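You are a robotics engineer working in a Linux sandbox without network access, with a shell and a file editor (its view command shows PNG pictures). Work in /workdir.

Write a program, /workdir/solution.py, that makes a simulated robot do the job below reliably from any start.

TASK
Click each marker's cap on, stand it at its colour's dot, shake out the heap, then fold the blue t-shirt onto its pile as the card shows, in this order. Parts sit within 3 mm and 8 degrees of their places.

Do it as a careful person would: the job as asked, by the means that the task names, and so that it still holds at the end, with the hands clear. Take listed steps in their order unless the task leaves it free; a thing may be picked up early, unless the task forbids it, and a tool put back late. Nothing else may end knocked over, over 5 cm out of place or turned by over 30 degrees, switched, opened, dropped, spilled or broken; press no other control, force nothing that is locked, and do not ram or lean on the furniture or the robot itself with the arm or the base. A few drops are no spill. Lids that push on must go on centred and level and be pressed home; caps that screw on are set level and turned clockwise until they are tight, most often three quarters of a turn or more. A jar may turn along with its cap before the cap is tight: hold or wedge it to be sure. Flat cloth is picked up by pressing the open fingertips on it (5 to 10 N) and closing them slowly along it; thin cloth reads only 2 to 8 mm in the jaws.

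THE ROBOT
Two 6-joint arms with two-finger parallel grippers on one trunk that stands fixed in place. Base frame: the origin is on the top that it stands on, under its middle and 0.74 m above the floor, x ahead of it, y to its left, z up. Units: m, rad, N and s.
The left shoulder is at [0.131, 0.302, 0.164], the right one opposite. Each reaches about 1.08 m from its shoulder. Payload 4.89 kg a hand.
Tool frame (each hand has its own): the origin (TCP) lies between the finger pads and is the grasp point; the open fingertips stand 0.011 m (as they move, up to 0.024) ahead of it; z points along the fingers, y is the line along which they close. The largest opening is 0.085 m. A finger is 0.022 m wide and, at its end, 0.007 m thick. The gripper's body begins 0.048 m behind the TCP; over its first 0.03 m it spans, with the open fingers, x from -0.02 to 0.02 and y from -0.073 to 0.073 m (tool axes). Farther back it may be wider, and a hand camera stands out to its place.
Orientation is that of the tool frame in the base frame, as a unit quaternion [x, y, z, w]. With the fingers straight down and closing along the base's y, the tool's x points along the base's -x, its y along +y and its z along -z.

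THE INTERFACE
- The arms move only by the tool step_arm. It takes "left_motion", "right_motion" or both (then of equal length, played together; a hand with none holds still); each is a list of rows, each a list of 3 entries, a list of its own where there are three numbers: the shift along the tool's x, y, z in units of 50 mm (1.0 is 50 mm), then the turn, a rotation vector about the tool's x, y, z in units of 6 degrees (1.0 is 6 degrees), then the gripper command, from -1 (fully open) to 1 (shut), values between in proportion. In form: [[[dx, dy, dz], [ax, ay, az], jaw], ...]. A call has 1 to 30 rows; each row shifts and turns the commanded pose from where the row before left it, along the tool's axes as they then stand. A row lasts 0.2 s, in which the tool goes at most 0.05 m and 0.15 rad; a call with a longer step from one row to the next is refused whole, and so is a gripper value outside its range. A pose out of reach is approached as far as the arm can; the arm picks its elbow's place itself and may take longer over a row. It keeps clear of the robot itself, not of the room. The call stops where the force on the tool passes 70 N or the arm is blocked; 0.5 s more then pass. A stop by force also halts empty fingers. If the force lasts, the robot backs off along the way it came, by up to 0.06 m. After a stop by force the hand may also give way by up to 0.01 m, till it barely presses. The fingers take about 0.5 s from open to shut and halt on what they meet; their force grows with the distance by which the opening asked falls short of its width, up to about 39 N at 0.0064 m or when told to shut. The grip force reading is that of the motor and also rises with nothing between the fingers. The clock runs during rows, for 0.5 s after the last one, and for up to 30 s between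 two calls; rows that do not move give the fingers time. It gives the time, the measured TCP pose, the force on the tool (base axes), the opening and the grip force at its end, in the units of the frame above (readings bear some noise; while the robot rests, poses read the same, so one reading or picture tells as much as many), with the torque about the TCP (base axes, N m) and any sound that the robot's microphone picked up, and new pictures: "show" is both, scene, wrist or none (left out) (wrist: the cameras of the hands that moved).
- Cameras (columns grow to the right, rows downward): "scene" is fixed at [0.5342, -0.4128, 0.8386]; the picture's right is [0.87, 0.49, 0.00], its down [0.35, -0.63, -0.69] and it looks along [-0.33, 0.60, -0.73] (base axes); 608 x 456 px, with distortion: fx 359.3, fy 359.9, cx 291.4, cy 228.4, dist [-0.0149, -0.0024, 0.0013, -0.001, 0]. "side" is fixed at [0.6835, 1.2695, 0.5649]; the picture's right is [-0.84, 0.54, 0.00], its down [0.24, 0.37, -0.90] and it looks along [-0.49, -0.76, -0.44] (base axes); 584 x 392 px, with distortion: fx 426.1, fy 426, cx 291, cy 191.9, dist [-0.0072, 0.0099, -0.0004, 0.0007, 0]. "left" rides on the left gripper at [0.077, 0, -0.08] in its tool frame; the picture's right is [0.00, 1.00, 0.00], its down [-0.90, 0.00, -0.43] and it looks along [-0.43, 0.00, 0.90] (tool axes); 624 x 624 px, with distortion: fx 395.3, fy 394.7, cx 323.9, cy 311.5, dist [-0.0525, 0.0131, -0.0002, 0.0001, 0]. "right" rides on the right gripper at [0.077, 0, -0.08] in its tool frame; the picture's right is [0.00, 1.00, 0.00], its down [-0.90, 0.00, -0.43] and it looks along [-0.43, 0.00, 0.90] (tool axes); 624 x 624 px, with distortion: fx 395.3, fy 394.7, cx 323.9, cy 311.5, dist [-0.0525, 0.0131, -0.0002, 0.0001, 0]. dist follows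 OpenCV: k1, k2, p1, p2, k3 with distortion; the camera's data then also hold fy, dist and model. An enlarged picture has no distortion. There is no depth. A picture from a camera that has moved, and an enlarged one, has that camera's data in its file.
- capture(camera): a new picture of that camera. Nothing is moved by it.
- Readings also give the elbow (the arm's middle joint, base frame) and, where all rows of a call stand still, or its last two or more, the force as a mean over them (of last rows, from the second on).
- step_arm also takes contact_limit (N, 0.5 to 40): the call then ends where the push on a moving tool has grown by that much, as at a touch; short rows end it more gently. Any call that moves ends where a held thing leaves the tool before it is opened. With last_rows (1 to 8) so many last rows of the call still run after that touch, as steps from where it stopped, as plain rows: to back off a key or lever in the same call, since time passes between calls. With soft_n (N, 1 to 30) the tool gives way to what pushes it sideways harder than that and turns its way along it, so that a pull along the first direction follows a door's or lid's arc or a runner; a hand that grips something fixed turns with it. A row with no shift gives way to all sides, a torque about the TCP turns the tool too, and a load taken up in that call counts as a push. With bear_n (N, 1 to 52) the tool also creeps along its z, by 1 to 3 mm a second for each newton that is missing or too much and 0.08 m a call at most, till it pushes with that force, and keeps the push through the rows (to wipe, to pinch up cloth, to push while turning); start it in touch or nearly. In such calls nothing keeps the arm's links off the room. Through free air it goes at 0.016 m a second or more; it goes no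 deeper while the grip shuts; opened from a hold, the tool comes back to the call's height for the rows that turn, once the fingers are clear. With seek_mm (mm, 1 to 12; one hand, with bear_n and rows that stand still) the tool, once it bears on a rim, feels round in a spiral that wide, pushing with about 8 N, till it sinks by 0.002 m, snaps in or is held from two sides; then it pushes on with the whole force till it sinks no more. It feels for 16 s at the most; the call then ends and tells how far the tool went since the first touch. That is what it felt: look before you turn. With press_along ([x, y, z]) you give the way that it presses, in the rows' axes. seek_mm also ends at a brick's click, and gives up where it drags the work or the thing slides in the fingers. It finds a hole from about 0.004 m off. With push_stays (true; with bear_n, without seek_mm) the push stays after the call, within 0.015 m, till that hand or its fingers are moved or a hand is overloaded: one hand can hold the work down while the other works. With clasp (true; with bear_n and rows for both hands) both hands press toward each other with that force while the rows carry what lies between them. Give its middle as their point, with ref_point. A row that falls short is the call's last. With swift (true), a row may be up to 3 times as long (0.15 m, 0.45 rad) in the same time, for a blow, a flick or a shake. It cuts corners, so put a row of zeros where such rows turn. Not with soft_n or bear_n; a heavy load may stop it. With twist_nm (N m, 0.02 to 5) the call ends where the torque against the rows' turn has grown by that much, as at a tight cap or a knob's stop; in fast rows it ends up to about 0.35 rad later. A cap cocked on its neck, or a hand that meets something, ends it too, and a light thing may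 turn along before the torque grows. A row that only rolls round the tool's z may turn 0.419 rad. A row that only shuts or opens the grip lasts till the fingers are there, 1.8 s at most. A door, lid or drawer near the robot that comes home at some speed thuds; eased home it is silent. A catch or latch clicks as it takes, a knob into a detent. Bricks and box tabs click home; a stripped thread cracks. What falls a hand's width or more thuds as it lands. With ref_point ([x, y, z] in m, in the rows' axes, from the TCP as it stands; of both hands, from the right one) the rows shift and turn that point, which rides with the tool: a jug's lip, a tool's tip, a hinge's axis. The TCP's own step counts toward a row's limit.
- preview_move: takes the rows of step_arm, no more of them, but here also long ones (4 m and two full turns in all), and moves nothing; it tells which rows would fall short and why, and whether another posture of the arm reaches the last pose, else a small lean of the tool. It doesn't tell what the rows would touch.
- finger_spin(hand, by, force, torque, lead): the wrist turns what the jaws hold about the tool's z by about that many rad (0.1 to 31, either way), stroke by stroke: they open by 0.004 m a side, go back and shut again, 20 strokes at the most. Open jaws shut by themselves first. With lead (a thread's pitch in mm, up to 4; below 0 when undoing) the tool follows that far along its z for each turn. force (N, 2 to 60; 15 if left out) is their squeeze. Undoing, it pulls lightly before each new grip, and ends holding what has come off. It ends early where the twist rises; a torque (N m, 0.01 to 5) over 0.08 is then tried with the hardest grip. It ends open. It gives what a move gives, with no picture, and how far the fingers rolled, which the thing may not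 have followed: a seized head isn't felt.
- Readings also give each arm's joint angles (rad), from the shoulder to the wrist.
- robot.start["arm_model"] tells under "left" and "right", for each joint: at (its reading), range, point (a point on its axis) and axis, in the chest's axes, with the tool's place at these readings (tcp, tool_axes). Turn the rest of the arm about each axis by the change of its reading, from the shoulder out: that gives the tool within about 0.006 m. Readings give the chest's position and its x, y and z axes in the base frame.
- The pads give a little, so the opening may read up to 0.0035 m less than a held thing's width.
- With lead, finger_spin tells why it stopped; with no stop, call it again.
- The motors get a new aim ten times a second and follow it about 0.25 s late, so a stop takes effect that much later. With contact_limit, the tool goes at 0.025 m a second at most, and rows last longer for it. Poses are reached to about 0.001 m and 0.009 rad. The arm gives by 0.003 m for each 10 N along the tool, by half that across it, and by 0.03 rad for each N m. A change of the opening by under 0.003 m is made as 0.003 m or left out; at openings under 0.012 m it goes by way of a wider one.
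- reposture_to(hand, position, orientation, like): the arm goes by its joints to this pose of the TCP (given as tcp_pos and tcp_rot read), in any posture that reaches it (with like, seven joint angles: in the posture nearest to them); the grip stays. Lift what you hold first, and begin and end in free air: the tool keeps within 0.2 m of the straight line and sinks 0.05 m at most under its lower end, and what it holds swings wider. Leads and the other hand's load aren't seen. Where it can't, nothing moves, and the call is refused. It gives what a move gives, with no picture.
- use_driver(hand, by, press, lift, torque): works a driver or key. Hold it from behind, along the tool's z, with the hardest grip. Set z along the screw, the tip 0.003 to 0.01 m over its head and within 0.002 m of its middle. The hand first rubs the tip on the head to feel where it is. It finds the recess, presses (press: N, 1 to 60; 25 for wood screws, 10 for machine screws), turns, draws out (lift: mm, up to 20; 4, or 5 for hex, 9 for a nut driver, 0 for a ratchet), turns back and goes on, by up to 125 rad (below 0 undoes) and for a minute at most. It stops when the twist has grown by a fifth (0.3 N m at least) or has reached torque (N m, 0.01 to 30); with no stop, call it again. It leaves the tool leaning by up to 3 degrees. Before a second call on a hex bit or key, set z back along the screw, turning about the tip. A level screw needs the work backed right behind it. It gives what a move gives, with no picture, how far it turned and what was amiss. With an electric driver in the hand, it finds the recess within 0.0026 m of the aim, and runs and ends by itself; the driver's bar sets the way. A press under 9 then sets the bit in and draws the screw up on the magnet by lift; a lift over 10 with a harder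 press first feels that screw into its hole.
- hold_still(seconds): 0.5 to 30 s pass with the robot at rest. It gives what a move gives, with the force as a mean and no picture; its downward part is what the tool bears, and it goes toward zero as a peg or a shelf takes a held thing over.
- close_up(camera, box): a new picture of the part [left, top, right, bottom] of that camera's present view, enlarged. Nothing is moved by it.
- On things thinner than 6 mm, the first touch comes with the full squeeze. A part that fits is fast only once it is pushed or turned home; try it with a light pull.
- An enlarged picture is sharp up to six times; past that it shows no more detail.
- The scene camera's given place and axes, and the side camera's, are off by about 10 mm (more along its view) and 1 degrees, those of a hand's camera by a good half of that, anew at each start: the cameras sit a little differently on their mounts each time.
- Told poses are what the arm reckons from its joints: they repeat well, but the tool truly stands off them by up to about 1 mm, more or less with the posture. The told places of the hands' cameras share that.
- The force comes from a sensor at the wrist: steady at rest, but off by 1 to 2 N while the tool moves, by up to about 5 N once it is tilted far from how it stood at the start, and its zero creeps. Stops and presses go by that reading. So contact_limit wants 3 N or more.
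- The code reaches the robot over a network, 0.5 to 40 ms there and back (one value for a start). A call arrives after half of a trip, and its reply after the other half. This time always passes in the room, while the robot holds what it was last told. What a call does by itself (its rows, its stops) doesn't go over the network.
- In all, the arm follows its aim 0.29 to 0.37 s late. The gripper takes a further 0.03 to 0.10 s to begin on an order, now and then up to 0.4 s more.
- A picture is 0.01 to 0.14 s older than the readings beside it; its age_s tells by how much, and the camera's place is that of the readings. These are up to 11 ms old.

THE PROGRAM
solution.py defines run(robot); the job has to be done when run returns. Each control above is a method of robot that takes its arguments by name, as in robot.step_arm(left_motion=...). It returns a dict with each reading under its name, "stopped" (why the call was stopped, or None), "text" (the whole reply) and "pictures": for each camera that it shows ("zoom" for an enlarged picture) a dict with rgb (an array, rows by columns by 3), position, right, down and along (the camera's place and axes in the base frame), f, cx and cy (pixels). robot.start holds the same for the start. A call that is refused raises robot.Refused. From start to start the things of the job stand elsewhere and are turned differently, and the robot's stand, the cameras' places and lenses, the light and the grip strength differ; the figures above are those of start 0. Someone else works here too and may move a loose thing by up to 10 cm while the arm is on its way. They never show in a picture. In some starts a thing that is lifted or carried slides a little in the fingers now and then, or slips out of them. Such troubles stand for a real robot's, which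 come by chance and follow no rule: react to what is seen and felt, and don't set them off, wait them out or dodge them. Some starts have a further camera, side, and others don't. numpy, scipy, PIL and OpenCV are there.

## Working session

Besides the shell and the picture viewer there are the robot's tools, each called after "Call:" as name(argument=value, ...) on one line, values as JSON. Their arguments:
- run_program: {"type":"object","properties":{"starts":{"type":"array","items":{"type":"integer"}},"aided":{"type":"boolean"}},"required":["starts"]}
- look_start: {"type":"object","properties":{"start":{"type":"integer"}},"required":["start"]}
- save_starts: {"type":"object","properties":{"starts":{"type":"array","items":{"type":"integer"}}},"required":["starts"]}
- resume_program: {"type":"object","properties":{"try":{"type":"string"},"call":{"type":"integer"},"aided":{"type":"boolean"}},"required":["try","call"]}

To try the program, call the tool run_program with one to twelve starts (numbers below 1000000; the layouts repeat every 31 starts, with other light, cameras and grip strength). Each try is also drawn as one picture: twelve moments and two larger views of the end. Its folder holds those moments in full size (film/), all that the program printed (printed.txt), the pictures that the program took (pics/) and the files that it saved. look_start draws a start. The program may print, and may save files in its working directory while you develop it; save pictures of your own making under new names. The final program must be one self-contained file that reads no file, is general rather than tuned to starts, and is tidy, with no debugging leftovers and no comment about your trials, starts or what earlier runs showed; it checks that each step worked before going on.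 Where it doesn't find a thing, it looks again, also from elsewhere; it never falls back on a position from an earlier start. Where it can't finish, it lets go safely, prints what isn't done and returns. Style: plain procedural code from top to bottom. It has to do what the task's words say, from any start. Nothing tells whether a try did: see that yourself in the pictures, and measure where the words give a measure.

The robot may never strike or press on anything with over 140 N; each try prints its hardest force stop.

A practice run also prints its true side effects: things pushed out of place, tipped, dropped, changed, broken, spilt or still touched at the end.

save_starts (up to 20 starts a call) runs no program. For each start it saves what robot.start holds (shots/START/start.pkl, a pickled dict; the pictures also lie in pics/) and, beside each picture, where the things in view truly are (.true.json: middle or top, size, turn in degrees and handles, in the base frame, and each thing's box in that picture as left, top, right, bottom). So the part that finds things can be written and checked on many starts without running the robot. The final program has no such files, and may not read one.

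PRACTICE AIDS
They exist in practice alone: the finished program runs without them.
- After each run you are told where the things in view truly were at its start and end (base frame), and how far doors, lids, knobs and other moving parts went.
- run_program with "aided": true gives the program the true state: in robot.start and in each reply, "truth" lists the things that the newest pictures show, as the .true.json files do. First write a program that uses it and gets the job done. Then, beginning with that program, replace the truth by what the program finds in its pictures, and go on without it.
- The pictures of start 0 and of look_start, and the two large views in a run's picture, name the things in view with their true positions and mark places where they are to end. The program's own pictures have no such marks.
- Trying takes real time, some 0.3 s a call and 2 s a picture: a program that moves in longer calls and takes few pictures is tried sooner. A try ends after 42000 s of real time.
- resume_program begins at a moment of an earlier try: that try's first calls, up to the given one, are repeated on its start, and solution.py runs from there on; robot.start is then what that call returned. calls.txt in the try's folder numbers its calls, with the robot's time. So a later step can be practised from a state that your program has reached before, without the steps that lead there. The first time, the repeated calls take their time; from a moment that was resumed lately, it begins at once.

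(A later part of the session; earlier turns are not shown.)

```bash
cd /workdir && cat src/cam.py src/see.py src/dbg.py
```

```text
def view(picture, hand):
    """A hand camera's picture with its lens, its told place, and the tool's axes when it was taken."""
    u, _, vt = np.linalg.svd(np.column_stack([picture["right"], picture["down"], picture["along"]]))
    lens = np.array([[picture["f"], 0, picture["cx"]], [0, picture.get("fy", picture["f"]), picture["cy"]], [0, 0, 1.0]])
    v = {"hand": hand, "rgb": picture["rgb"], "lens": lens, "dist": np.array(picture.get("dist", np.zeros(5)), float),
         "told": (np.array(picture["position"], float), u @ vt)}
    return mounted(v, S["mount"][hand])


def mounted(v, mount):
    place, axes = v["told"]
    return dict(v, place=place + axes @ mount[:3], axes=axes @ cv2.Rodrigues(mount[3:])[0])


def snap(hand):
    return view(S["robot"].capture(camera=hand)["pictures"][hand], hand)


def project(v, points):
    local = (np.reshape(points, (-1, 3)) - v["place"]) @ v["axes"]
    xy = local[:, :2] / np.maximum(local[:, 2:], 1e-3)
    r2 = np.minimum((xy ** 2).sum(1, keepdims=True), 2.0)
    k1, k2, p1, p2, _ = v["dist"]
    x, y = xy[:, :1], xy[:, 1:]
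    xy = xy * (1 + k1 * r2 + k2 * r2 ** 2) + np.hstack([2 * p1 * x * y + p2 * (r2 + 2 * x * x), p1 * (r2 + 2 * y * y) + 2 * p2 * x * y]) * (r2 < 2)
    return xy * v["lens"][[0, 1], [0, 1]] + v["lens"][:2, 2]


def rays(v, pixels):
    n = cv2.undistortPoints(np.array(pixels, float).reshape(-1, 1, 2), v["lens"], v["dist"]).reshape(-1, 2)
    return np.column_stack([n, np.ones(len(n))]) @ v["axes"].T


def on_level(v, pixels, z):
    d = rays(v, pixels)
    return v["place"] + d * (z - v["place"][2]) / d[:, 2:]


def warp(v, grid, layer=None):
    """The picture, or a layer of its size, laid onto a grid of points; black where the picture ends."""
    uv = project(v, grid).reshape(*grid.shape[:2], 2).astype(np.float32)
    return cv2.remap(v["rgb"] if layer is None else layer, uv[..., 0], uv[..., 1], cv2.INTER_LINEAR)


def from_above(v, corner, size, z, cell):
    xs, ys = (corner[k] + cell * np.arange(round(size[k] / cell)) for k in (0, 1))
    return warp(v, np.stack(np.meshgrid(xs, ys, [z], indexing="ij"), -1)[:, :, 0]), None


def sample(v, points):
    return warp(v, np.reshape(points, (1, -1, 3)))[0].astype(float)


def aim(target, R, distance, across=0.0, up=0.0):
    """The tool pose from which its camera sees the target clear of the fingers."""
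    return np.array(target, float) - R @ (CAMERA + distance * unit([up - 0.17, across, 1])), R


def chroma(rgb):
    logs = np.log(np.asarray(rgb, np.float32) + 6)
    return logs[..., 0] - logs[..., 1], logs[..., 2] - logs[..., 1]


def tinted(rgb, colour):
    a, b = chroma(rgb)
    tests = {"red": (a + 0.6 * b > 0.45) & (b < 0.15), "yellow": (a + b < np.interp(rgb[..., 1], [180, 235], [-0.48, -0.28])) & (a > -0.1),
             "green": (a + 0.5 * b < -0.55) & (a < -0.2) & (b < -0.15), "purple": (b > 0.28) & (a > 0.12),
             "blue": (b > 0.08) & (b - a > 0.3) & (a < 0), "white": (np.abs(a - 0.03) < 0.13) & (np.abs(b + 0.04) < 0.2)}
    return tests[colour] & (np.max(rgb, axis=-1) > (70 if colour == "white" else 22))


def blobs(v, colour):
    """The pixels of each patch of that colour."""
    mask = ndimage.binary_opening(tinted(cv2.GaussianBlur(v["rgb"], (0, 0), 0.7), colour))
    labels, _ = ndimage.label(ndimage.binary_fill_holes(ndimage.binary_closing(mask)))
    found = [np.argwhere(labels[box] == k + 1)[:, ::-1] + [box[1].start, box[0].start] for k, box in enumerate(ndimage.find_objects(labels))]
    return [b for b in found if len(b) > 25]


def ring(centre, axis, radius, n=16):
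    u = unit(np.cross(axis, Z if abs(axis[2]) < 0.9 else X))
    t = np.arange(n)[:, None] * 2 * math.pi / n
    return centre + radius * (np.cos(t) * u + np.sin(t) * np.cross(axis, u))


def find_dots(v):
    """The pixel of each colour's dot: a small round patch on a white strip."""
    dots = {}
    for colour in COLOURS:
        for blob in blobs(v, colour):
            points = on_level(v, blob, BLOCK_TOP)
            middle, spread = points.mean(0), np.sqrt(np.linalg.eigvalsh(np.cov(points[:, :2].T)))
            whole = blob.min() > 1 and blob.max() < len(v["rgb"]) - 2
            if whole and 0.002 < spread[0] and spread[1] < min(0.0045, 1.25 * spread[0]):
                if tinted(sample(v, ring(middle, Z, 0.0095)), "white").mean() > 0.5:
                    dots[colour] = project(v, middle)[0]
    return dots


def fit_mounts(views):
    """Where the hand cameras truly sit and where the dots are, from several views of the dots."""
    seen = [(v, find_dots(v)) for v in views]
    first = [np.median([on_level(v, d[c], BLOCK_TOP)[0] for v, d in seen if c in d], axis=0) for c in COLOURS]

    def misses(x):
        mounts, dots = dict(zip(HANDS, x[:12].reshape(2, 6))), dict(zip(COLOURS, x[12:].reshape(4, 3)))
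        out = [(project(mounted(v, mounts[v["hand"]]), dots[c])[0] - d[c]) / 0.7 for v, d in seen for c in d]
        return np.concatenate(out + [x[:12] / np.tile([0.005, 0.005, 0.012] + [0.01] * 3, 2), (x[14::3] - BLOCK_TOP) / 0.001])

    fit = least_squares(misses, np.r_[np.zeros(12), np.ravel(first)], x_scale=0.01, loss="soft_l1", f_scale=2.0)
    S["mount"] = dict(zip(HANDS, fit.x[:12].reshape(2, 6)))
    S["dots"] = dict(zip(COLOURS, fit.x[12:].reshape(4, 3)))
    return float(np.sqrt(np.mean(fit.fun ** 2)))


CELL = 0.002
CORNER, CELLS = np.array([-0.3, -0.35]), (500, 800)
HALF_SHIRT = np.array([(0, 0), (0, 0.17), (0.28, 0.175), (0.268, 0.21), (0.359, 0.274), (0.438, 0.152), (0.473, 0.074), (0.486, 0.06), (0.476, 0)])


def hidden_in(v, pile):
    """Where in the picture the robot, or the pile, hides what lies on the table."""
    hidden = np.zeros(v["rgb"].shape[:2], np.uint8)
    for hand, side in zip(HANDS, (-1, 1)):
        foot = np.array([at(ARM_BASE * side, z) * [side, 1, 1] for z in (0.03, 0.1, 0.17)])
        for centres, radii in [(arm(hand, *pose(hand))[2], ARM_RADII), hand_balls(*pose(hand), opening(hand)), (foot, np.full(3, 0.072))]:
            for pixel, depth, radius in zip(project(v, centres), (centres - v["place"]) @ v["axes"][:, 2], radii):
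                if depth > 1.5 * radius and np.abs(pixel).max() < 2000:
                    cv2.circle(hidden, pixel.astype(int).tolist(), int(6 + 1.12 * v["lens"][0, 0] * radius / depth), 1, -1)
    corners = np.array(list(itertools.product(*(boxes()[4] + [[-0.012], [0.012]]).T)))
    if pile and ((corners - v["place"]) @ v["axes"][:, 2]).min() > 0.02:
        cv2.fillConvexPoly(hidden, cv2.convexHull(project(v, corners).astype(np.int32)), 1)
    return hidden


def glance(hand, pile=True):
    v = snap(hand)
    return dict(v, hidden=hidden_in(v, pile))


def is_blue(rgb):
    a, b = chroma(cv2.GaussianBlur(rgb, (0, 0), 0.8))
    return (b > 0.10) & (b - a > 0.28) & (a < 0.02) & (rgb.max(-1) > 20)


def cloth_map(views, z):
    """The shirt as seen from above at the level z: which cells are seen, and how far each lies outside the shirt's outline."""
    grid = np.dstack([*(CORNER[:, None, None] + CELL * np.indices(CELLS)), np.full(CELLS, z)])
    rgb, seen = np.zeros((*CELLS, 3), np.uint8), np.zeros(CELLS, bool)
    for v in views:
        new = warp(v, grid, 255 - 255 * v["hidden"]) == 255
        rgb[new & ~seen], seen = warp(v, grid)[new & ~seen], seen | new
    distance, nearest = ndimage.distance_transform_edt(~seen, return_indices=True)
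    blue = is_blue(rgb[tuple(nearest)]) & (distance < 0.03 / CELL)
    labels, count = ndimage.label(ndimage.binary_opening(ndimage.binary_fill_holes(ndimage.binary_closing(blue, iterations=2))))
    areas = ndimage.sum(seen, labels, range(1, count + 1)) * CELL ** 2
    if not count or areas.max() < 0.004:
        return None
    body = labels == 1 + areas.argmax()
    outside = np.where(body, 0.5 - ndimage.distance_transform_edt(body), ndimage.distance_transform_edt(~body) - 0.5) * CELL
    return {"rgb": rgb, "seen": seen, "body": body & seen, "outside": outside, "points": CORNER + CELL * np.argwhere(body & seen)}


def read(m, layer, points):
    return ndimage.map_coordinates(m[layer].astype(np.float32, copy=False), ((np.asarray(points)[..., :2] - CORNER) / CELL).T, order=1, mode="nearest")


def on_shirt(lie, u, w, z=0.0):
    """The point that lies u up from the middle of the hem and w to its right, for a shirt that lies at (x, y, angle)."""
    return at(lie, z) + np.multiply.outer(u, flat(lie[2])) + np.multiply.outer(w, flat(lie[2] - math.pi / 2))


def in_shirt(lie, points):
    offset = np.asarray(points)[..., :2] - lie[:2]
    return offset @ flat(lie[2])[:2], offset @ flat(lie[2] - math.pi / 2)[:2]


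def outline(sides):
    """Points (u, w) along these sides of the flat shirt, a centimetre apart, and the way out from each."""
    legs = [(np.linspace(a, b, math.ceil(np.linalg.norm(b - a) / 0.01), endpoint=False), unit((b - a)[::-1] * [-1, 1])) for a, b in zip(HALF_SHIRT, HALF_SHIRT[1:])]
    edge, out = np.vstack([points for points, _ in legs]), np.vstack([np.tile(way, (len(points), 1)) for points, way in legs])
    return np.vstack([edge * [1, s] for s in sides]), np.vstack([out * [1, s] for s in sides])


def refine(m, lie, edge):
    """The lie near this one at which the edge best follows the shirt's outline, and the misses at those of its points that are seen."""
    seen = read(m, "seen", on_shirt(lie, *edge.T)) > 0.5
    fit = least_squares(lambda x: read(m, "outside", on_shirt(x, *edge[seen].T)), lie, x_scale=[1, 1, 4], diff_step=1e-3, loss="cauchy", f_scale=0.005, max_nfev=30)
    return fit.x, np.where(seen, read(m, "outside", on_shirt(fit.x, *edge.T)), np.nan)


def match(m, edge, out):
    """The lie, anywhere and at any angle, at which the edge best follows the shirt's outline, and its misses."""
    low, high = ((m["points"].min(0) - 0.05 - CORNER) / CELL).astype(int).clip(0), ((m["points"].max(0) + 0.05 - CORNER) / CELL).astype(int)
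    signs = np.where(m["body"], 1.0, -1.0 * m["seen"])[low[0]:high[0]:2, low[1]:high[1]:2].astype(np.float32)
    middle, best = edge.mean(0), (-np.inf,)
    for angle in np.arange(0, 360, 5) * DEG:
        kernel = np.zeros((181, 181), np.float32)
        for offset in (-0.03, -0.016, -0.006, 0.006, 0.016):
            cells = np.round(on_shirt((0, 0, angle), *(edge - middle + offset * out).T)[:, :2] / (2 * CELL)).astype(int) + 90
            np.add.at(kernel, tuple(cells.T), 1 if offset < 0 else -1.5)
        scores = cv2.filter2D(np.pad(signs, 1, constant_values=-1), -1, kernel, borderType=cv2.BORDER_REPLICATE)[1:-1, 1:-1]
        place = CORNER + CELL * (low + 2 * np.array(np.unravel_index(scores.argmax(), scores.shape)))
        best = max(best, (scores.max(), np.r_[on_shirt((*place, angle), *-middle)[:2], angle]), key=lambda b: b[0])
    return refine(m, best[1], edge)


def agreement(misses, within):
    """The share of an edge that lies so near the outline, where unseen points count half."""
    unseen = np.isnan(misses)
    return ((np.abs(misses[~unseen]) < within).sum() + 0.5 * unseen.sum()) / len(misses)


def side_piece(side):
    edge, out = outline([side])
    part = (np.abs(edge[:, 1]) > 0.1) & (edge[:, 0] > 0.02)
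    return edge[part], out[part]


def print_area(m):
    """How much of the yellow and red print shows on the shirt, in square metres."""
    a, b = chroma(m["rgb"])
    inner = m["body"] & (m["outside"] < -0.008)
    return float(((b - a)[inner] < np.median((b - a)[m["body"]]) - 0.7).sum() * CELL ** 2)

import time as _time, os as _os, re as _re, builtins as _b
_T0 = _time.time()
_m = _re.search(r"start(\d+)", _os.getcwd())
START = int(_m.group(1)) if _m else int(_os.environ.get("START", 0))
np.set_printoptions(precision=3, suppress=True, linewidth=200)
_LOG = open("log.txt", "w") if _m else None


def print(*a, **k):
    _b.print(*a, file=_LOG, flush=True)


def say(tag=""):
    r = S["last"]
    print(f"[{tag}] t={r['time']} wall={_time.time() - _T0:.0f}", *[f"| {h[0]} {np.round(r[h + '_tcp_pos'], 3).tolist()} F{r[h + '_contact_force']} w{r[h + '_gripper_width']:.4f}" for h in HANDS])


def shot(*cams):
    out = None
    for c in cams:
        r = S["robot"].capture(camera=c)
        for t in r.get("truth") or []:
            if t["name"] == "blue t-shirt":
                out = t
    if out:
        print("   truth", out["own_corners"], out["neck"], out["lies_open"], out["top_z"])
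    return out


_call = call


def call(name, **kw):
    r = _call(name, **kw)
    extra = [l for l in r["text"].splitlines() if not _re.match(r"(time|left_|right_|chest|stopped in row|left joints|right joints|head pan)", l)]
    if extra and _LOG:
        print("   ##", name, " | ".join(extra)[:300], [np.round(np.r_[r[h + "_tcp_pos"], r[h + "_tcp_rot"]], 3).tolist() for h in HANDS] if "meet" in r["text"] else "")
    return r


import pickle as _pickle
_count = [0]
_snap = snap
TRUTH = [None]


def snap(hand, tag=""):
    r = S["robot"].capture(camera=hand)
    v = view(r["pictures"][hand], hand)
    t = [t for t in r.get("truth") or [] if t["name"] == "blue t-shirt"]
    TRUTH[0] = t[0] if t else None
    if tag:
        _count[0] += 1
        if t:
            print("   truth", tag, t[0].get("own_corners"), t[0].get("neck"), t[0].get("lies_open"), t[0].get("top_z"))
        if _LOG:
            _pickle.dump(dict(v=v, truth=TRUTH[0], shift=S["shift"], poses={h: pose(h) for h in HANDS}, all=r.get("truth")), open(f"v{_count[0]:02d}_{tag}.pkl", "wb"))
    return v


def fake_markers():
    for colour in COLOURS:
        S["rods"][colour, "standing"] = dict(kind="standing", colour=colour, length=0.142, centre=at(S["dots"][colour] - 0.0283 * X, 0.088), axis=Z)


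def quick_setup():
    if _LOG:
        set_up_cameras()
    else:
        T = {t["name"]: t for t in S["robot"].start["truth"]}
        S["shift"] = at(np.array(T["class board"]["centre"][:2]) - [0.285, -0.002], 0)
        S["table"] = np.array([[-0.33, -0.63], [0.52, 0.80]]) + S["shift"][:2]
        S["dots"] = {c: vec(0.1475, 0.048 + 0.04 * k, 0.049) + S["shift"] for k, c in enumerate(COLOURS)}
        park("left"); park("right")
    fake_markers()


def keep(tag, views):
    _count[0] += 1
    t = TRUTH[0]
    say(tag)
    if t:
        print("   truth", tag, {k: v for k, v in t.items() if k not in ("name", "box", "centre")})
    if _LOG:
        _pickle.dump(dict(views=views, v=views[0], truth=t, shift=S["shift"], mount=S["mount"], poses={h: pose(h) for h in HANDS}), open(f"v{_count[0]:02d}_{tag}.pkl", "wb"))


def resume_setup(path):
    d = _pickle.load(open("/workdir/runs/" + path, "rb"))
    S["shift"] = d["shift"]
    S["table"] = np.array([[-0.33, -0.63], [0.52, 0.80]]) + S["shift"][:2]
    for v in d["views"]:
        place, axes = v["told"]
        S["mount"][v["hand"]] = np.r_[axes.T @ (v["place"] - place), cv2.Rodrigues(axes.T @ v["axes"])[0].ravel()]
    S["mount"].update(d.get("mount", {}))
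    S["dots"] = {c: vec(0.1475, 0.048 + 0.04 * k, 0.049) + S["shift"] for k, c in enumerate(COLOURS)}
    fake_markers()
    pretend_slid()
    for h in HANDS:
        S["jaw"][h] = 1.0 if opening(h) < 0.012 else jaw_of(opening(h))


def pretend_slid():
    S["block moved"] = -Y * max(0, S["shift"][1] - 0.01 - S["shift"][0] / 3)
    for rod in S["rods"].values():
        rod["centre"] = rod["centre"] + S["block moved"]


_FILM = []


def film(tag, cams=HANDS, box=(130, 190, 520, 580)):
    if not _LOG or not cams:
        return
    for c in sorted(cams, key=str):
        if c in HANDS:
            im = S["robot"].capture(camera=c)["pictures"][c]["rgb"][box[1]:box[3], box[0]:box[2]]
        else:
            im = S["robot"].close_up(camera=c[0], box=list(c[1]))["pictures"]["zoom"]["rgb"]
        im = cv2.resize(np.ascontiguousarray(im[:, :, ::-1]), (260, 260), interpolation=cv2.INTER_AREA)
        cv2.putText(im, f"{tag} {c[0]}"[:30], (3, 14), 0, 0.45, (0, 255, 255), 1)
        _FILM.append(im)
    n = 6
    rows = _FILM + [np.zeros_like(_FILM[0])] * (-len(_FILM) % n)
    cv2.imwrite("sheet.png", np.vstack([np.hstack(rows[i:i + n]) for i in range(0, len(rows), n)]))


RUN = int(_re.search(r"runs/(\d+)", _os.getcwd()).group(1)) if _m else int(_os.environ.get("RUN", 0))


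def old_map(path, z=0.003):
    resume_setup(path)
    return cloth_map(_pickle.load(open("/workdir/runs/" + path, "rb"))["views"], z)


def guarded(f):
    try:
        f()
    except Exception as e:
        import traceback
        print("CRASH", traceback.format_exc()[-700:])
        say("end")
```

```bash
cd /workdir && cat src/cloth.py src/fold.py
```

```text
FILM = set()
LEANS = np.array([(heading, tilt) for heading in range(0, 360, 20) for tilt in (-30, -15, 0, 15, 30, 45, 58)], float)


def fingers_at(point, R, width=0.0):
    """The tool's place at which the lowest edge of the fingertips is at the point."""
    return np.array(point, float) - R[..., 2] * tip_ahead(width) + R[..., 0] * 0.011 * np.clip(R[..., 2:, 0] / 0.25, -1, 1)


def tip_of(hand):
    p, R = pose(hand)
    return p - fingers_at(np.zeros(3), R, opening(hand))


def lean_of(hand):
    R = pose(hand)[1]
    return np.array([math.atan2(-R[0, 1], R[1, 1]) / DEG + 180, math.asin(R[2, 0]) / DEG])


def options(hand, point, leans):
    """The poses with these leans that bring the fingertips to the point and leave the arm room."""
    R = Rot.from_euler("ZY", leans * [1, -1], degrees=True).as_matrix() @ tool()
    p = fingers_at(point, R)
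    roll, margin, spheres = arm(hand, p, R)
    table = {"p": p, "R": R, "roll": roll, "spheres": spheres, "free": gaps(margin, spheres), "lean": leans}
    return {key: column[table["free"] > 0.003] for key, column in table.items()}


def plan(given, closing=None, spacing=0.09):
    """Legs of tool poses that take each hand's fingertips along its track, with room for both arms. A track's points are (x, y, z)
    or (x, y, z, degrees by which the hand has turned). The hands go on from where they are; or, given the ways in which their fingers
    should close at the second point, they begin at the first."""
    tracks = {h: np.array([np.r_[point, 0][:4] for point in [tip_of(h)] * (closing is None) + list(t)]) for h, t in given.items()}
    lengths = np.max([np.linalg.norm(np.diff(t, axis=0) * [1, 1, 1, 0.002], axis=1) for t in tracks.values()], axis=0)
    marks = np.r_[0, np.cumsum(np.maximum(np.ceil(lengths / spacing), 1))].astype(int)
    points = {h: np.transpose([np.interp(np.arange(marks[-1] + 1), marks, column) for column in t.T]) for h, t in tracks.items()}
    stages, total = [], 0
    for k in range(marks[-1] + 1):
        stage, cost = {}, {}
        for hand in HANDS:
            if hand not in tracks or (k == 0 and closing is None):
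                p, R = pose(hand)
                roll, _, spheres = arm(hand, p[None], R[None])
                stage[hand] = {"p": p[None], "R": R[None], "roll": roll, "spheres": spheres, "free": np.ones(1), "lean": lean_of(hand)[None], "turned": 0}
            else:
                first = lean_of(hand)[0] if closing is None else math.atan2(closing[hand][1], closing[hand][0]) / DEG + 90
                stage[hand] = options(hand, points[hand][k, :3], LEANS + [first + points[hand][k, 3], 0]) | {"turned": points[hand][k, 3]}
            if not len(stage[hand]["p"]):
                raise Stuck("an arm can't reach the shirt")
            cost[hand] = (np.maximum(0.025 - stage[hand]["free"], 0) / 0.008) ** 2 + 0.3 * (stage[hand]["lean"][:, 1] / 30) ** 2
            if k == marks[1] and hand in (closing or ()):
                cost[hand] = cost[hand] + 2 * (stage[hand]["lean"][:, 1] / 30) ** 2 + 8 * np.cross(stage[hand]["R"][:, :, 1], closing[hand])[:, 2] ** 2
        gap = np.array([apart(spheres, stage["right"]["spheres"]) for spheres in stage["left"]["spheres"]]) - 0.005
        here = cost["left"][:, None] + cost["right"] + (np.maximum(0.025 - gap, 0) / 0.008) ** 2 + 1e6 * (gap < 0.003) * (k > 0 or closing is not None)
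        for hand in HANDS * (k > 0):
            now, before = stage[hand], stages[-1][hand]
            change = np.abs((now["lean"] - before["lean"][:, None] - [now["turned"] - before["turned"], 0] + 180) % 360 - 180) / [20, 15]
            jump = (change.max(-1) > 1.6) | (np.abs(now["roll"] - before["roll"][:, None]) > 2)
            ways = total[:, None, :] + (change ** 2 @ [2.0, 0.5] + 1e6 * jump)[:, :, None]
            now["from"], total = ways.argmin(0).T, ways.min(0).T
        total = total + here
        stages.append(stage)
    if total.min() >= 1e6 and spacing > 0.04:
        return plan(given, closing, 0.03)
    if total.min() >= 1e6:
        raise Stuck("the arms have no room for a move with the shirt")
    i, j = np.unravel_index(total.argmin(), total.shape)
    poses = []
    for stage in stages[::-1]:
        poses.insert(0, {h: (stage[h]["p"][n], stage[h]["R"][n]) for h, n in zip(HANDS, (i, j)) if h in tracks})
        if "from" in stage["left"]:
            j = stage["right"]["from"][i, j]
            i = stage["left"]["from"][j, i]
    S["plan cost"] = total.min()
    return [poses[a:b] for a, b in zip(np.r_[0, marks[:-1] + 1], marks + 1)][closing is None:]


def follow(legs, step=0.048, **kw):
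    """Plays planned legs with the shirt in hand."""
    reply = go(*sum(legs, []), step=step, **kw)
    if any(opening(h) < 0.0008 for h in legs[0][0]):
        raise Stuck("the shirt slipped out of the fingers")
    return reply


def stroked(track, stroke):
    """The track with two more points: to stroke the edge flat once it is let go, and to rise from it."""
    end = np.r_[track[-1], 0][:4]
    return list(track) + [end + np.r_[stroke, 0], end + np.r_[stroke + 0.07 * Z, 0]]


def lay(legs, step=0.035):
    """Carries the shirt along all but the last two legs, opens the fingers and goes on along those."""
    *carry, stroke, rise = legs
    follow(carry, step)
    film("over", FILM)
    opened = {h: (0.7 * p + 0.3 * stroke[-1][h][0], R, 0.028) for h, (p, R) in carry[-1][-1].items()}
    go(opened | {"rows": 3}, stroke[-1] | {"step": 0.012}, *rise)


def inward(m, spot):
    return at(unit(m["points"][np.linalg.norm(m["points"] - spot[:2], axis=1) < 0.035].mean(0) - spot[:2]), 0)


def pinch(m, tracks, closing=None, width=0.024):
    """Pinches the cloth at the first point of each hand's track, farther in if it misses. Gives the legs that are planned from there on."""
    hover, down, *legs = plan({h: [t[0] + 0.07 * Z] + t for h, t in tracks.items()}, closing or {h: inward(m, t[0]) for h, t in tracks.items()})
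    approach({h: (p, R, width) for h, (p, R) in hover[0].items()})
    hands = list(tracks)
    for farther in (0, 0.005, 0.012):
        poses = {h: (fingers_at(tracks[h][0] + farther * inward(m, tracks[h][0]) - 0.001 * Z, down[-1][h][1]), down[-1][h][1]) for h in hands}
        go({h: (p + 0.014 * Z, R, width + farther) for h, (p, R) in poses.items()} | {"step": 0.035, "rows": 2}, poses | {"step": 0.007})
        say("pressed"); film("pressed", FILM & set(hands))
        go({h: (p + 0.001 * Z, R, 0.015) for h, (p, R) in poses.items()} | {"rows": 2}, {h: (p + 0.002 * Z, R, 0.0) for h, (p, R) in poses.items()})
        say("pinch " + " ".join(f"{h} {tip_of(h)} {lean_of(h).round()}" for h in hands) + f" cost {S['plan cost']:.0f}"); film("pinched", FILM & set(hands))
        hands = [h for h in hands if opening(h) < 0.0008]
        if not hands:
            return legs
    raise Stuck("the fingers didn't get hold of the shirt")


def shake(hands, size, n):
    now = {h: pose(h) for h in hands}
    follow([[{h: (p - Z * down, R) for h, (p, R) in now.items()} for down in [size, 0] * n + [0, 0]]], step=0.14, swift=True)


def lookout(hand, target, distance, headings, other=None, tilts=(8, 18, 28, 40, 55, 70)):
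    """The steepest pose with room from which the hand's camera sees the target."""
    for tilt, heading in itertools.product(tilts, headings):
        p, R = aim(target, tool(heading, tilt), distance)
        if room(hand, p, R, other) > 0.015:
            return p, R, OPEN
    raise Stuck("there is no room to look at the shirt")


ASIDE = (vec(-0.1, 0.9, 0.3), tool(250, 0), OPEN)
HALF_WIDTH, HOLD_WIDTH, COLLAR = 0.105, 0.075, 0.473


def overview(other):
    return lookout("left", vec(0.31, 0.53, 0) + S["shift"], 0.62, (270, 300, 240, 330), other)


def inspect(tag, z=0.003):
    """The shirt on the table, seen by both hands' cameras."""
    approach({"left": overview(rest()), "right": (*rest(), OPEN)})
    views = [glance("left")]
    approach({"left": ASIDE, "right": lookout("right", vec(0.31, 0.38, 0) + S["shift"], 0.48, (100, 120, 80, 140), ASIDE)})
    views.append(glance("right"))
    keep(tag, views)
    return cloth_map(views, z)


def ways(lie):
    """The directions up the shirt and to its right."""
    return flat(lie[2]), flat(lie[2] - math.pi / 2)


def edge_at(m, point, way, depth=0.004):
    """The spot just inside the shirt's outline on a line through the point, on the side to which the way leads."""
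    line_ = at(point, 0) + np.arange(-0.06, 0.06, 0.001)[:, None] * way
    inside = np.flatnonzero(read(m, "outside", line_) < 0)
    if not len(inside):
        raise Stuck("the shirt's edge isn't where it should be")
    return line_[inside[-1]] - depth * way


def on_table(spot):
    return np.minimum(spot, at(S["table"][1] - 0.012, 0))


def farthest(m, way):
    """The spot just inside the shirt's outline that lies farthest along a way."""
    end = at(m["points"][(m["points"] @ way[:2]).argmax()], 0)
    return end + 0.008 * inward(m, end)


def hanging_length():
    """How far the shirt hangs down from the left hand."""
    top = tip_of("left")
    approach({"right": lookout("right", at(top, 0.3), 0.5, (90, 75, 105), None, (80, 70, 60))})
    v = glance("right")
    keep("hang", [v])
    heights, across = np.arange(top[2] - 0.15, 0.03, -0.004), unit(np.cross(top - v["place"], Z))
    grid = at(top, 0) + heights[:, None, None] * Z + np.arange(-0.16, 0.16, 0.004)[:, None] * across
    labels, count = ndimage.label(ndimage.binary_opening(is_blue(warp(v, grid)) & (warp(v, grid, v["hidden"]) == 0), iterations=2))
    if not count:
        raise Stuck("the shirt doesn't hang from the hand")
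    return top[2] - heights[(labels == 1 + np.bincount(labels.ravel())[1:].argmax()).any(1)].min()


def over_the_edge(span, z):
    edge, y = S["table"][1, 0], max(0.24, 0.26 + S["shift"][1])
    return {"right": vec(edge + 0.04, y, z), "left": vec(edge + 0.02, y + span, z)}


def stretch(span):
    """Draws the shirt taut between the hands beyond the table's front edge, and shakes it. Gives the distance between the hands."""
    slack = over_the_edge(span - 0.04, 0.37)
    follow(plan({h: [at(tip_of(h), max(0.22, tip_of(h)[2] + 0.05)), slack[h]] for h in HANDS}))
    follow(plan({"right": [slack["right"]], "left": [slack["left"] + 0.2 * Y]}), step=0.005, contact_limit=3)
    span = np.linalg.norm(tip_of("left") - tip_of("right")) - 0.012
    print("span", span)
    follow(plan({h: [p] for h, p in over_the_edge(span, 0.37).items()}))
    shake(HANDS, 0.09, 2)
    return span


def shake_out(m, spot):
    """Shakes the shirt from this spot, takes its lowest corner with the right hand, shakes it between both and draws it onto the table."""
    edge, dy = S["table"][1, 0], S["shift"][1]
    tail, way = vec(edge - 0.15, max(0.31 + dy, 0.31), 0), flat(110 * DEG)
    follow(pinch(m, {"left": [spot, at(spot, 0.3), at((spot + tail) / 2 + 0.08 * X, 0.6), at(tail + 0.07 * way, 0.66)]}, width=0.03))
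    shake(["left"], 0.10, 3)
    length = hanging_length()
    print("hang length", length)
    follow(plan({"left": [at(tail, length + 0.02), at(tail + 0.10 * way, length - 0.06), at(tail + 0.40 * way, max(0.05, length - 0.33))]}))
    approach({"right": lookout("right", tail + 0.08 * way, 0.35, (90, 110, 70))})
    views = [glance("right")]
    keep("tail", views)
    m = cloth_map(views, 0.005)
    spot = on_table(farthest(m, -way))
    pinch(m, {"right": [spot, at(spot, 0.22), over_the_edge(length, 0.37)["right"]]})
    span = stretch(length)
    end = vec(edge - 0.18 + 0.27 * max(dy, 0), max(0.29, 0.27 + dy), 0)
    rights = [over_the_edge(span, 0.14)["right"], at(end + 0.10 * X, 0.07), at(end, 0.012)]
    follow(plan({"right": rights, "left": [r + span * flat(angle * DEG) for r, angle in zip(rights, (93, 113, 134 + 45 * max(dy, 0)))]}))
    p, R = pose("left")
    go({"left": (p, R, 0.03), "rows": 3}, {"left": (p + 0.07 * Z, R)})


def best_lie():
    """Where the spread shirt fits best between the board, the left arm's foot and the table's edges."""
    edge = outline([1, -1])[0]

    def space(lie):
        points = on_shirt(lie, *edge.T)
        (x, y), near = S["table"][1] - points[:, :2].max(0), points[:, 1].min() - boxes()[0, 1, 1]
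        return min(np.hypot(points[:, 0] - ARM_BASE[0], points[:, 1] + ARM_BASE[1]).min() - 0.075, (x + 0.04) / 3, (y + 0.02) / 1.5, near - 0.005)

    return max((vec(S["table"][1, 0] - 0.008 - 0.17 * math.sin(angle * DEG), y + S["shift"][1], angle * DEG)
                for angle in range(92, 108, 2) for y in np.arange(0.25, 0.35, 0.01)), key=space)


def hem_hold(m, lie, side):
    up, out = ways(lie)[0], side * ways(lie)[1]
    near = m["points"][np.linalg.norm(m["points"] - on_shirt(lie, 0, 0.17 * side)[:2], axis=1) < 0.1]
    return on_table(edge_at(m, at(near[(near @ (out - up)[:2]).argmax()], 0) + 0.016 * up, out))


def cuff_hold(m, lie, side, u):
    """A spot on the cuff, so far up the shirt, and the way out from it."""
    out = on_shirt((0, 0, lie[2]), -0.575, 0.818 * side)
    return on_table(edge_at(m, on_shirt(lie, u, side * (0.21 + 0.7 * (u - 0.268))), out)), out


def spread(m, lie, side):
    """Lifts the shirt by the hem corner and the sleeve of this side, shakes it and draws it flat over the table's front edge."""
    spots, goal = {"left": cuff_hold(m, lie, side, 0.345)[0]}, best_lie()
    if opening("right") > 0.01:
        spots["right"] = hem_hold(m, lie, side)
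    pinch(m, {h: [spot, at(spot, 0.22), over_the_edge(0.35, 0.37)[h]] for h, spot in spots.items()})
    span = stretch(0.35)
    up, out = ways(goal)
    ends = {"right": on_shirt(goal, 0.01, -0.162)}
    ends["left"] = ends["right"] + span * (0.965 * up - 0.262 * out)
    high = over_the_edge(span, 0.16)
    lay(plan({h: stroked([high[h], at(end + 0.35 * out, 0.11), at(end + 0.08 * out, 0.05), at(end, 0.007)], -0.03 * out) for h, end in ends.items()}), 0.048)


def fold_side(m, lie, side):
    """Folds this side of the shirt, with its sleeve, onto the back."""
    out = side * ways(lie)[1]
    cuff, off_cuff = cuff_hold(m, lie, side, V["cuff"])
    tracks = {}
    for hand, spot, turn, stroke in [("right", hem_hold(m, lie, side), 0, -out), ("left", cuff, V["turn"] * side, off_cuff - 2 * (off_cuff @ out) * out)]:
        flap = side * in_shirt(lie, spot)[1] - HALF_WIDTH
        arc = [np.r_[spot - across * flap * out + (0.014 + up * flap * V["arc"]) * Z, turn * across / 2] for across, up in [(0.5, 0.7), (1.4, 0.75), (2, 0)]]
        tracks[hand] = [spot] + stroked(arc, 0.045 * stroke)
    lay(pinch(m, tracks, {"right": out, "left": off_cuff if V["turn"] else out}))


def strip_edge():
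    return np.clip(outline([1, -1])[0], [-1, -HALF_WIDTH], [1, HALF_WIDTH])
```

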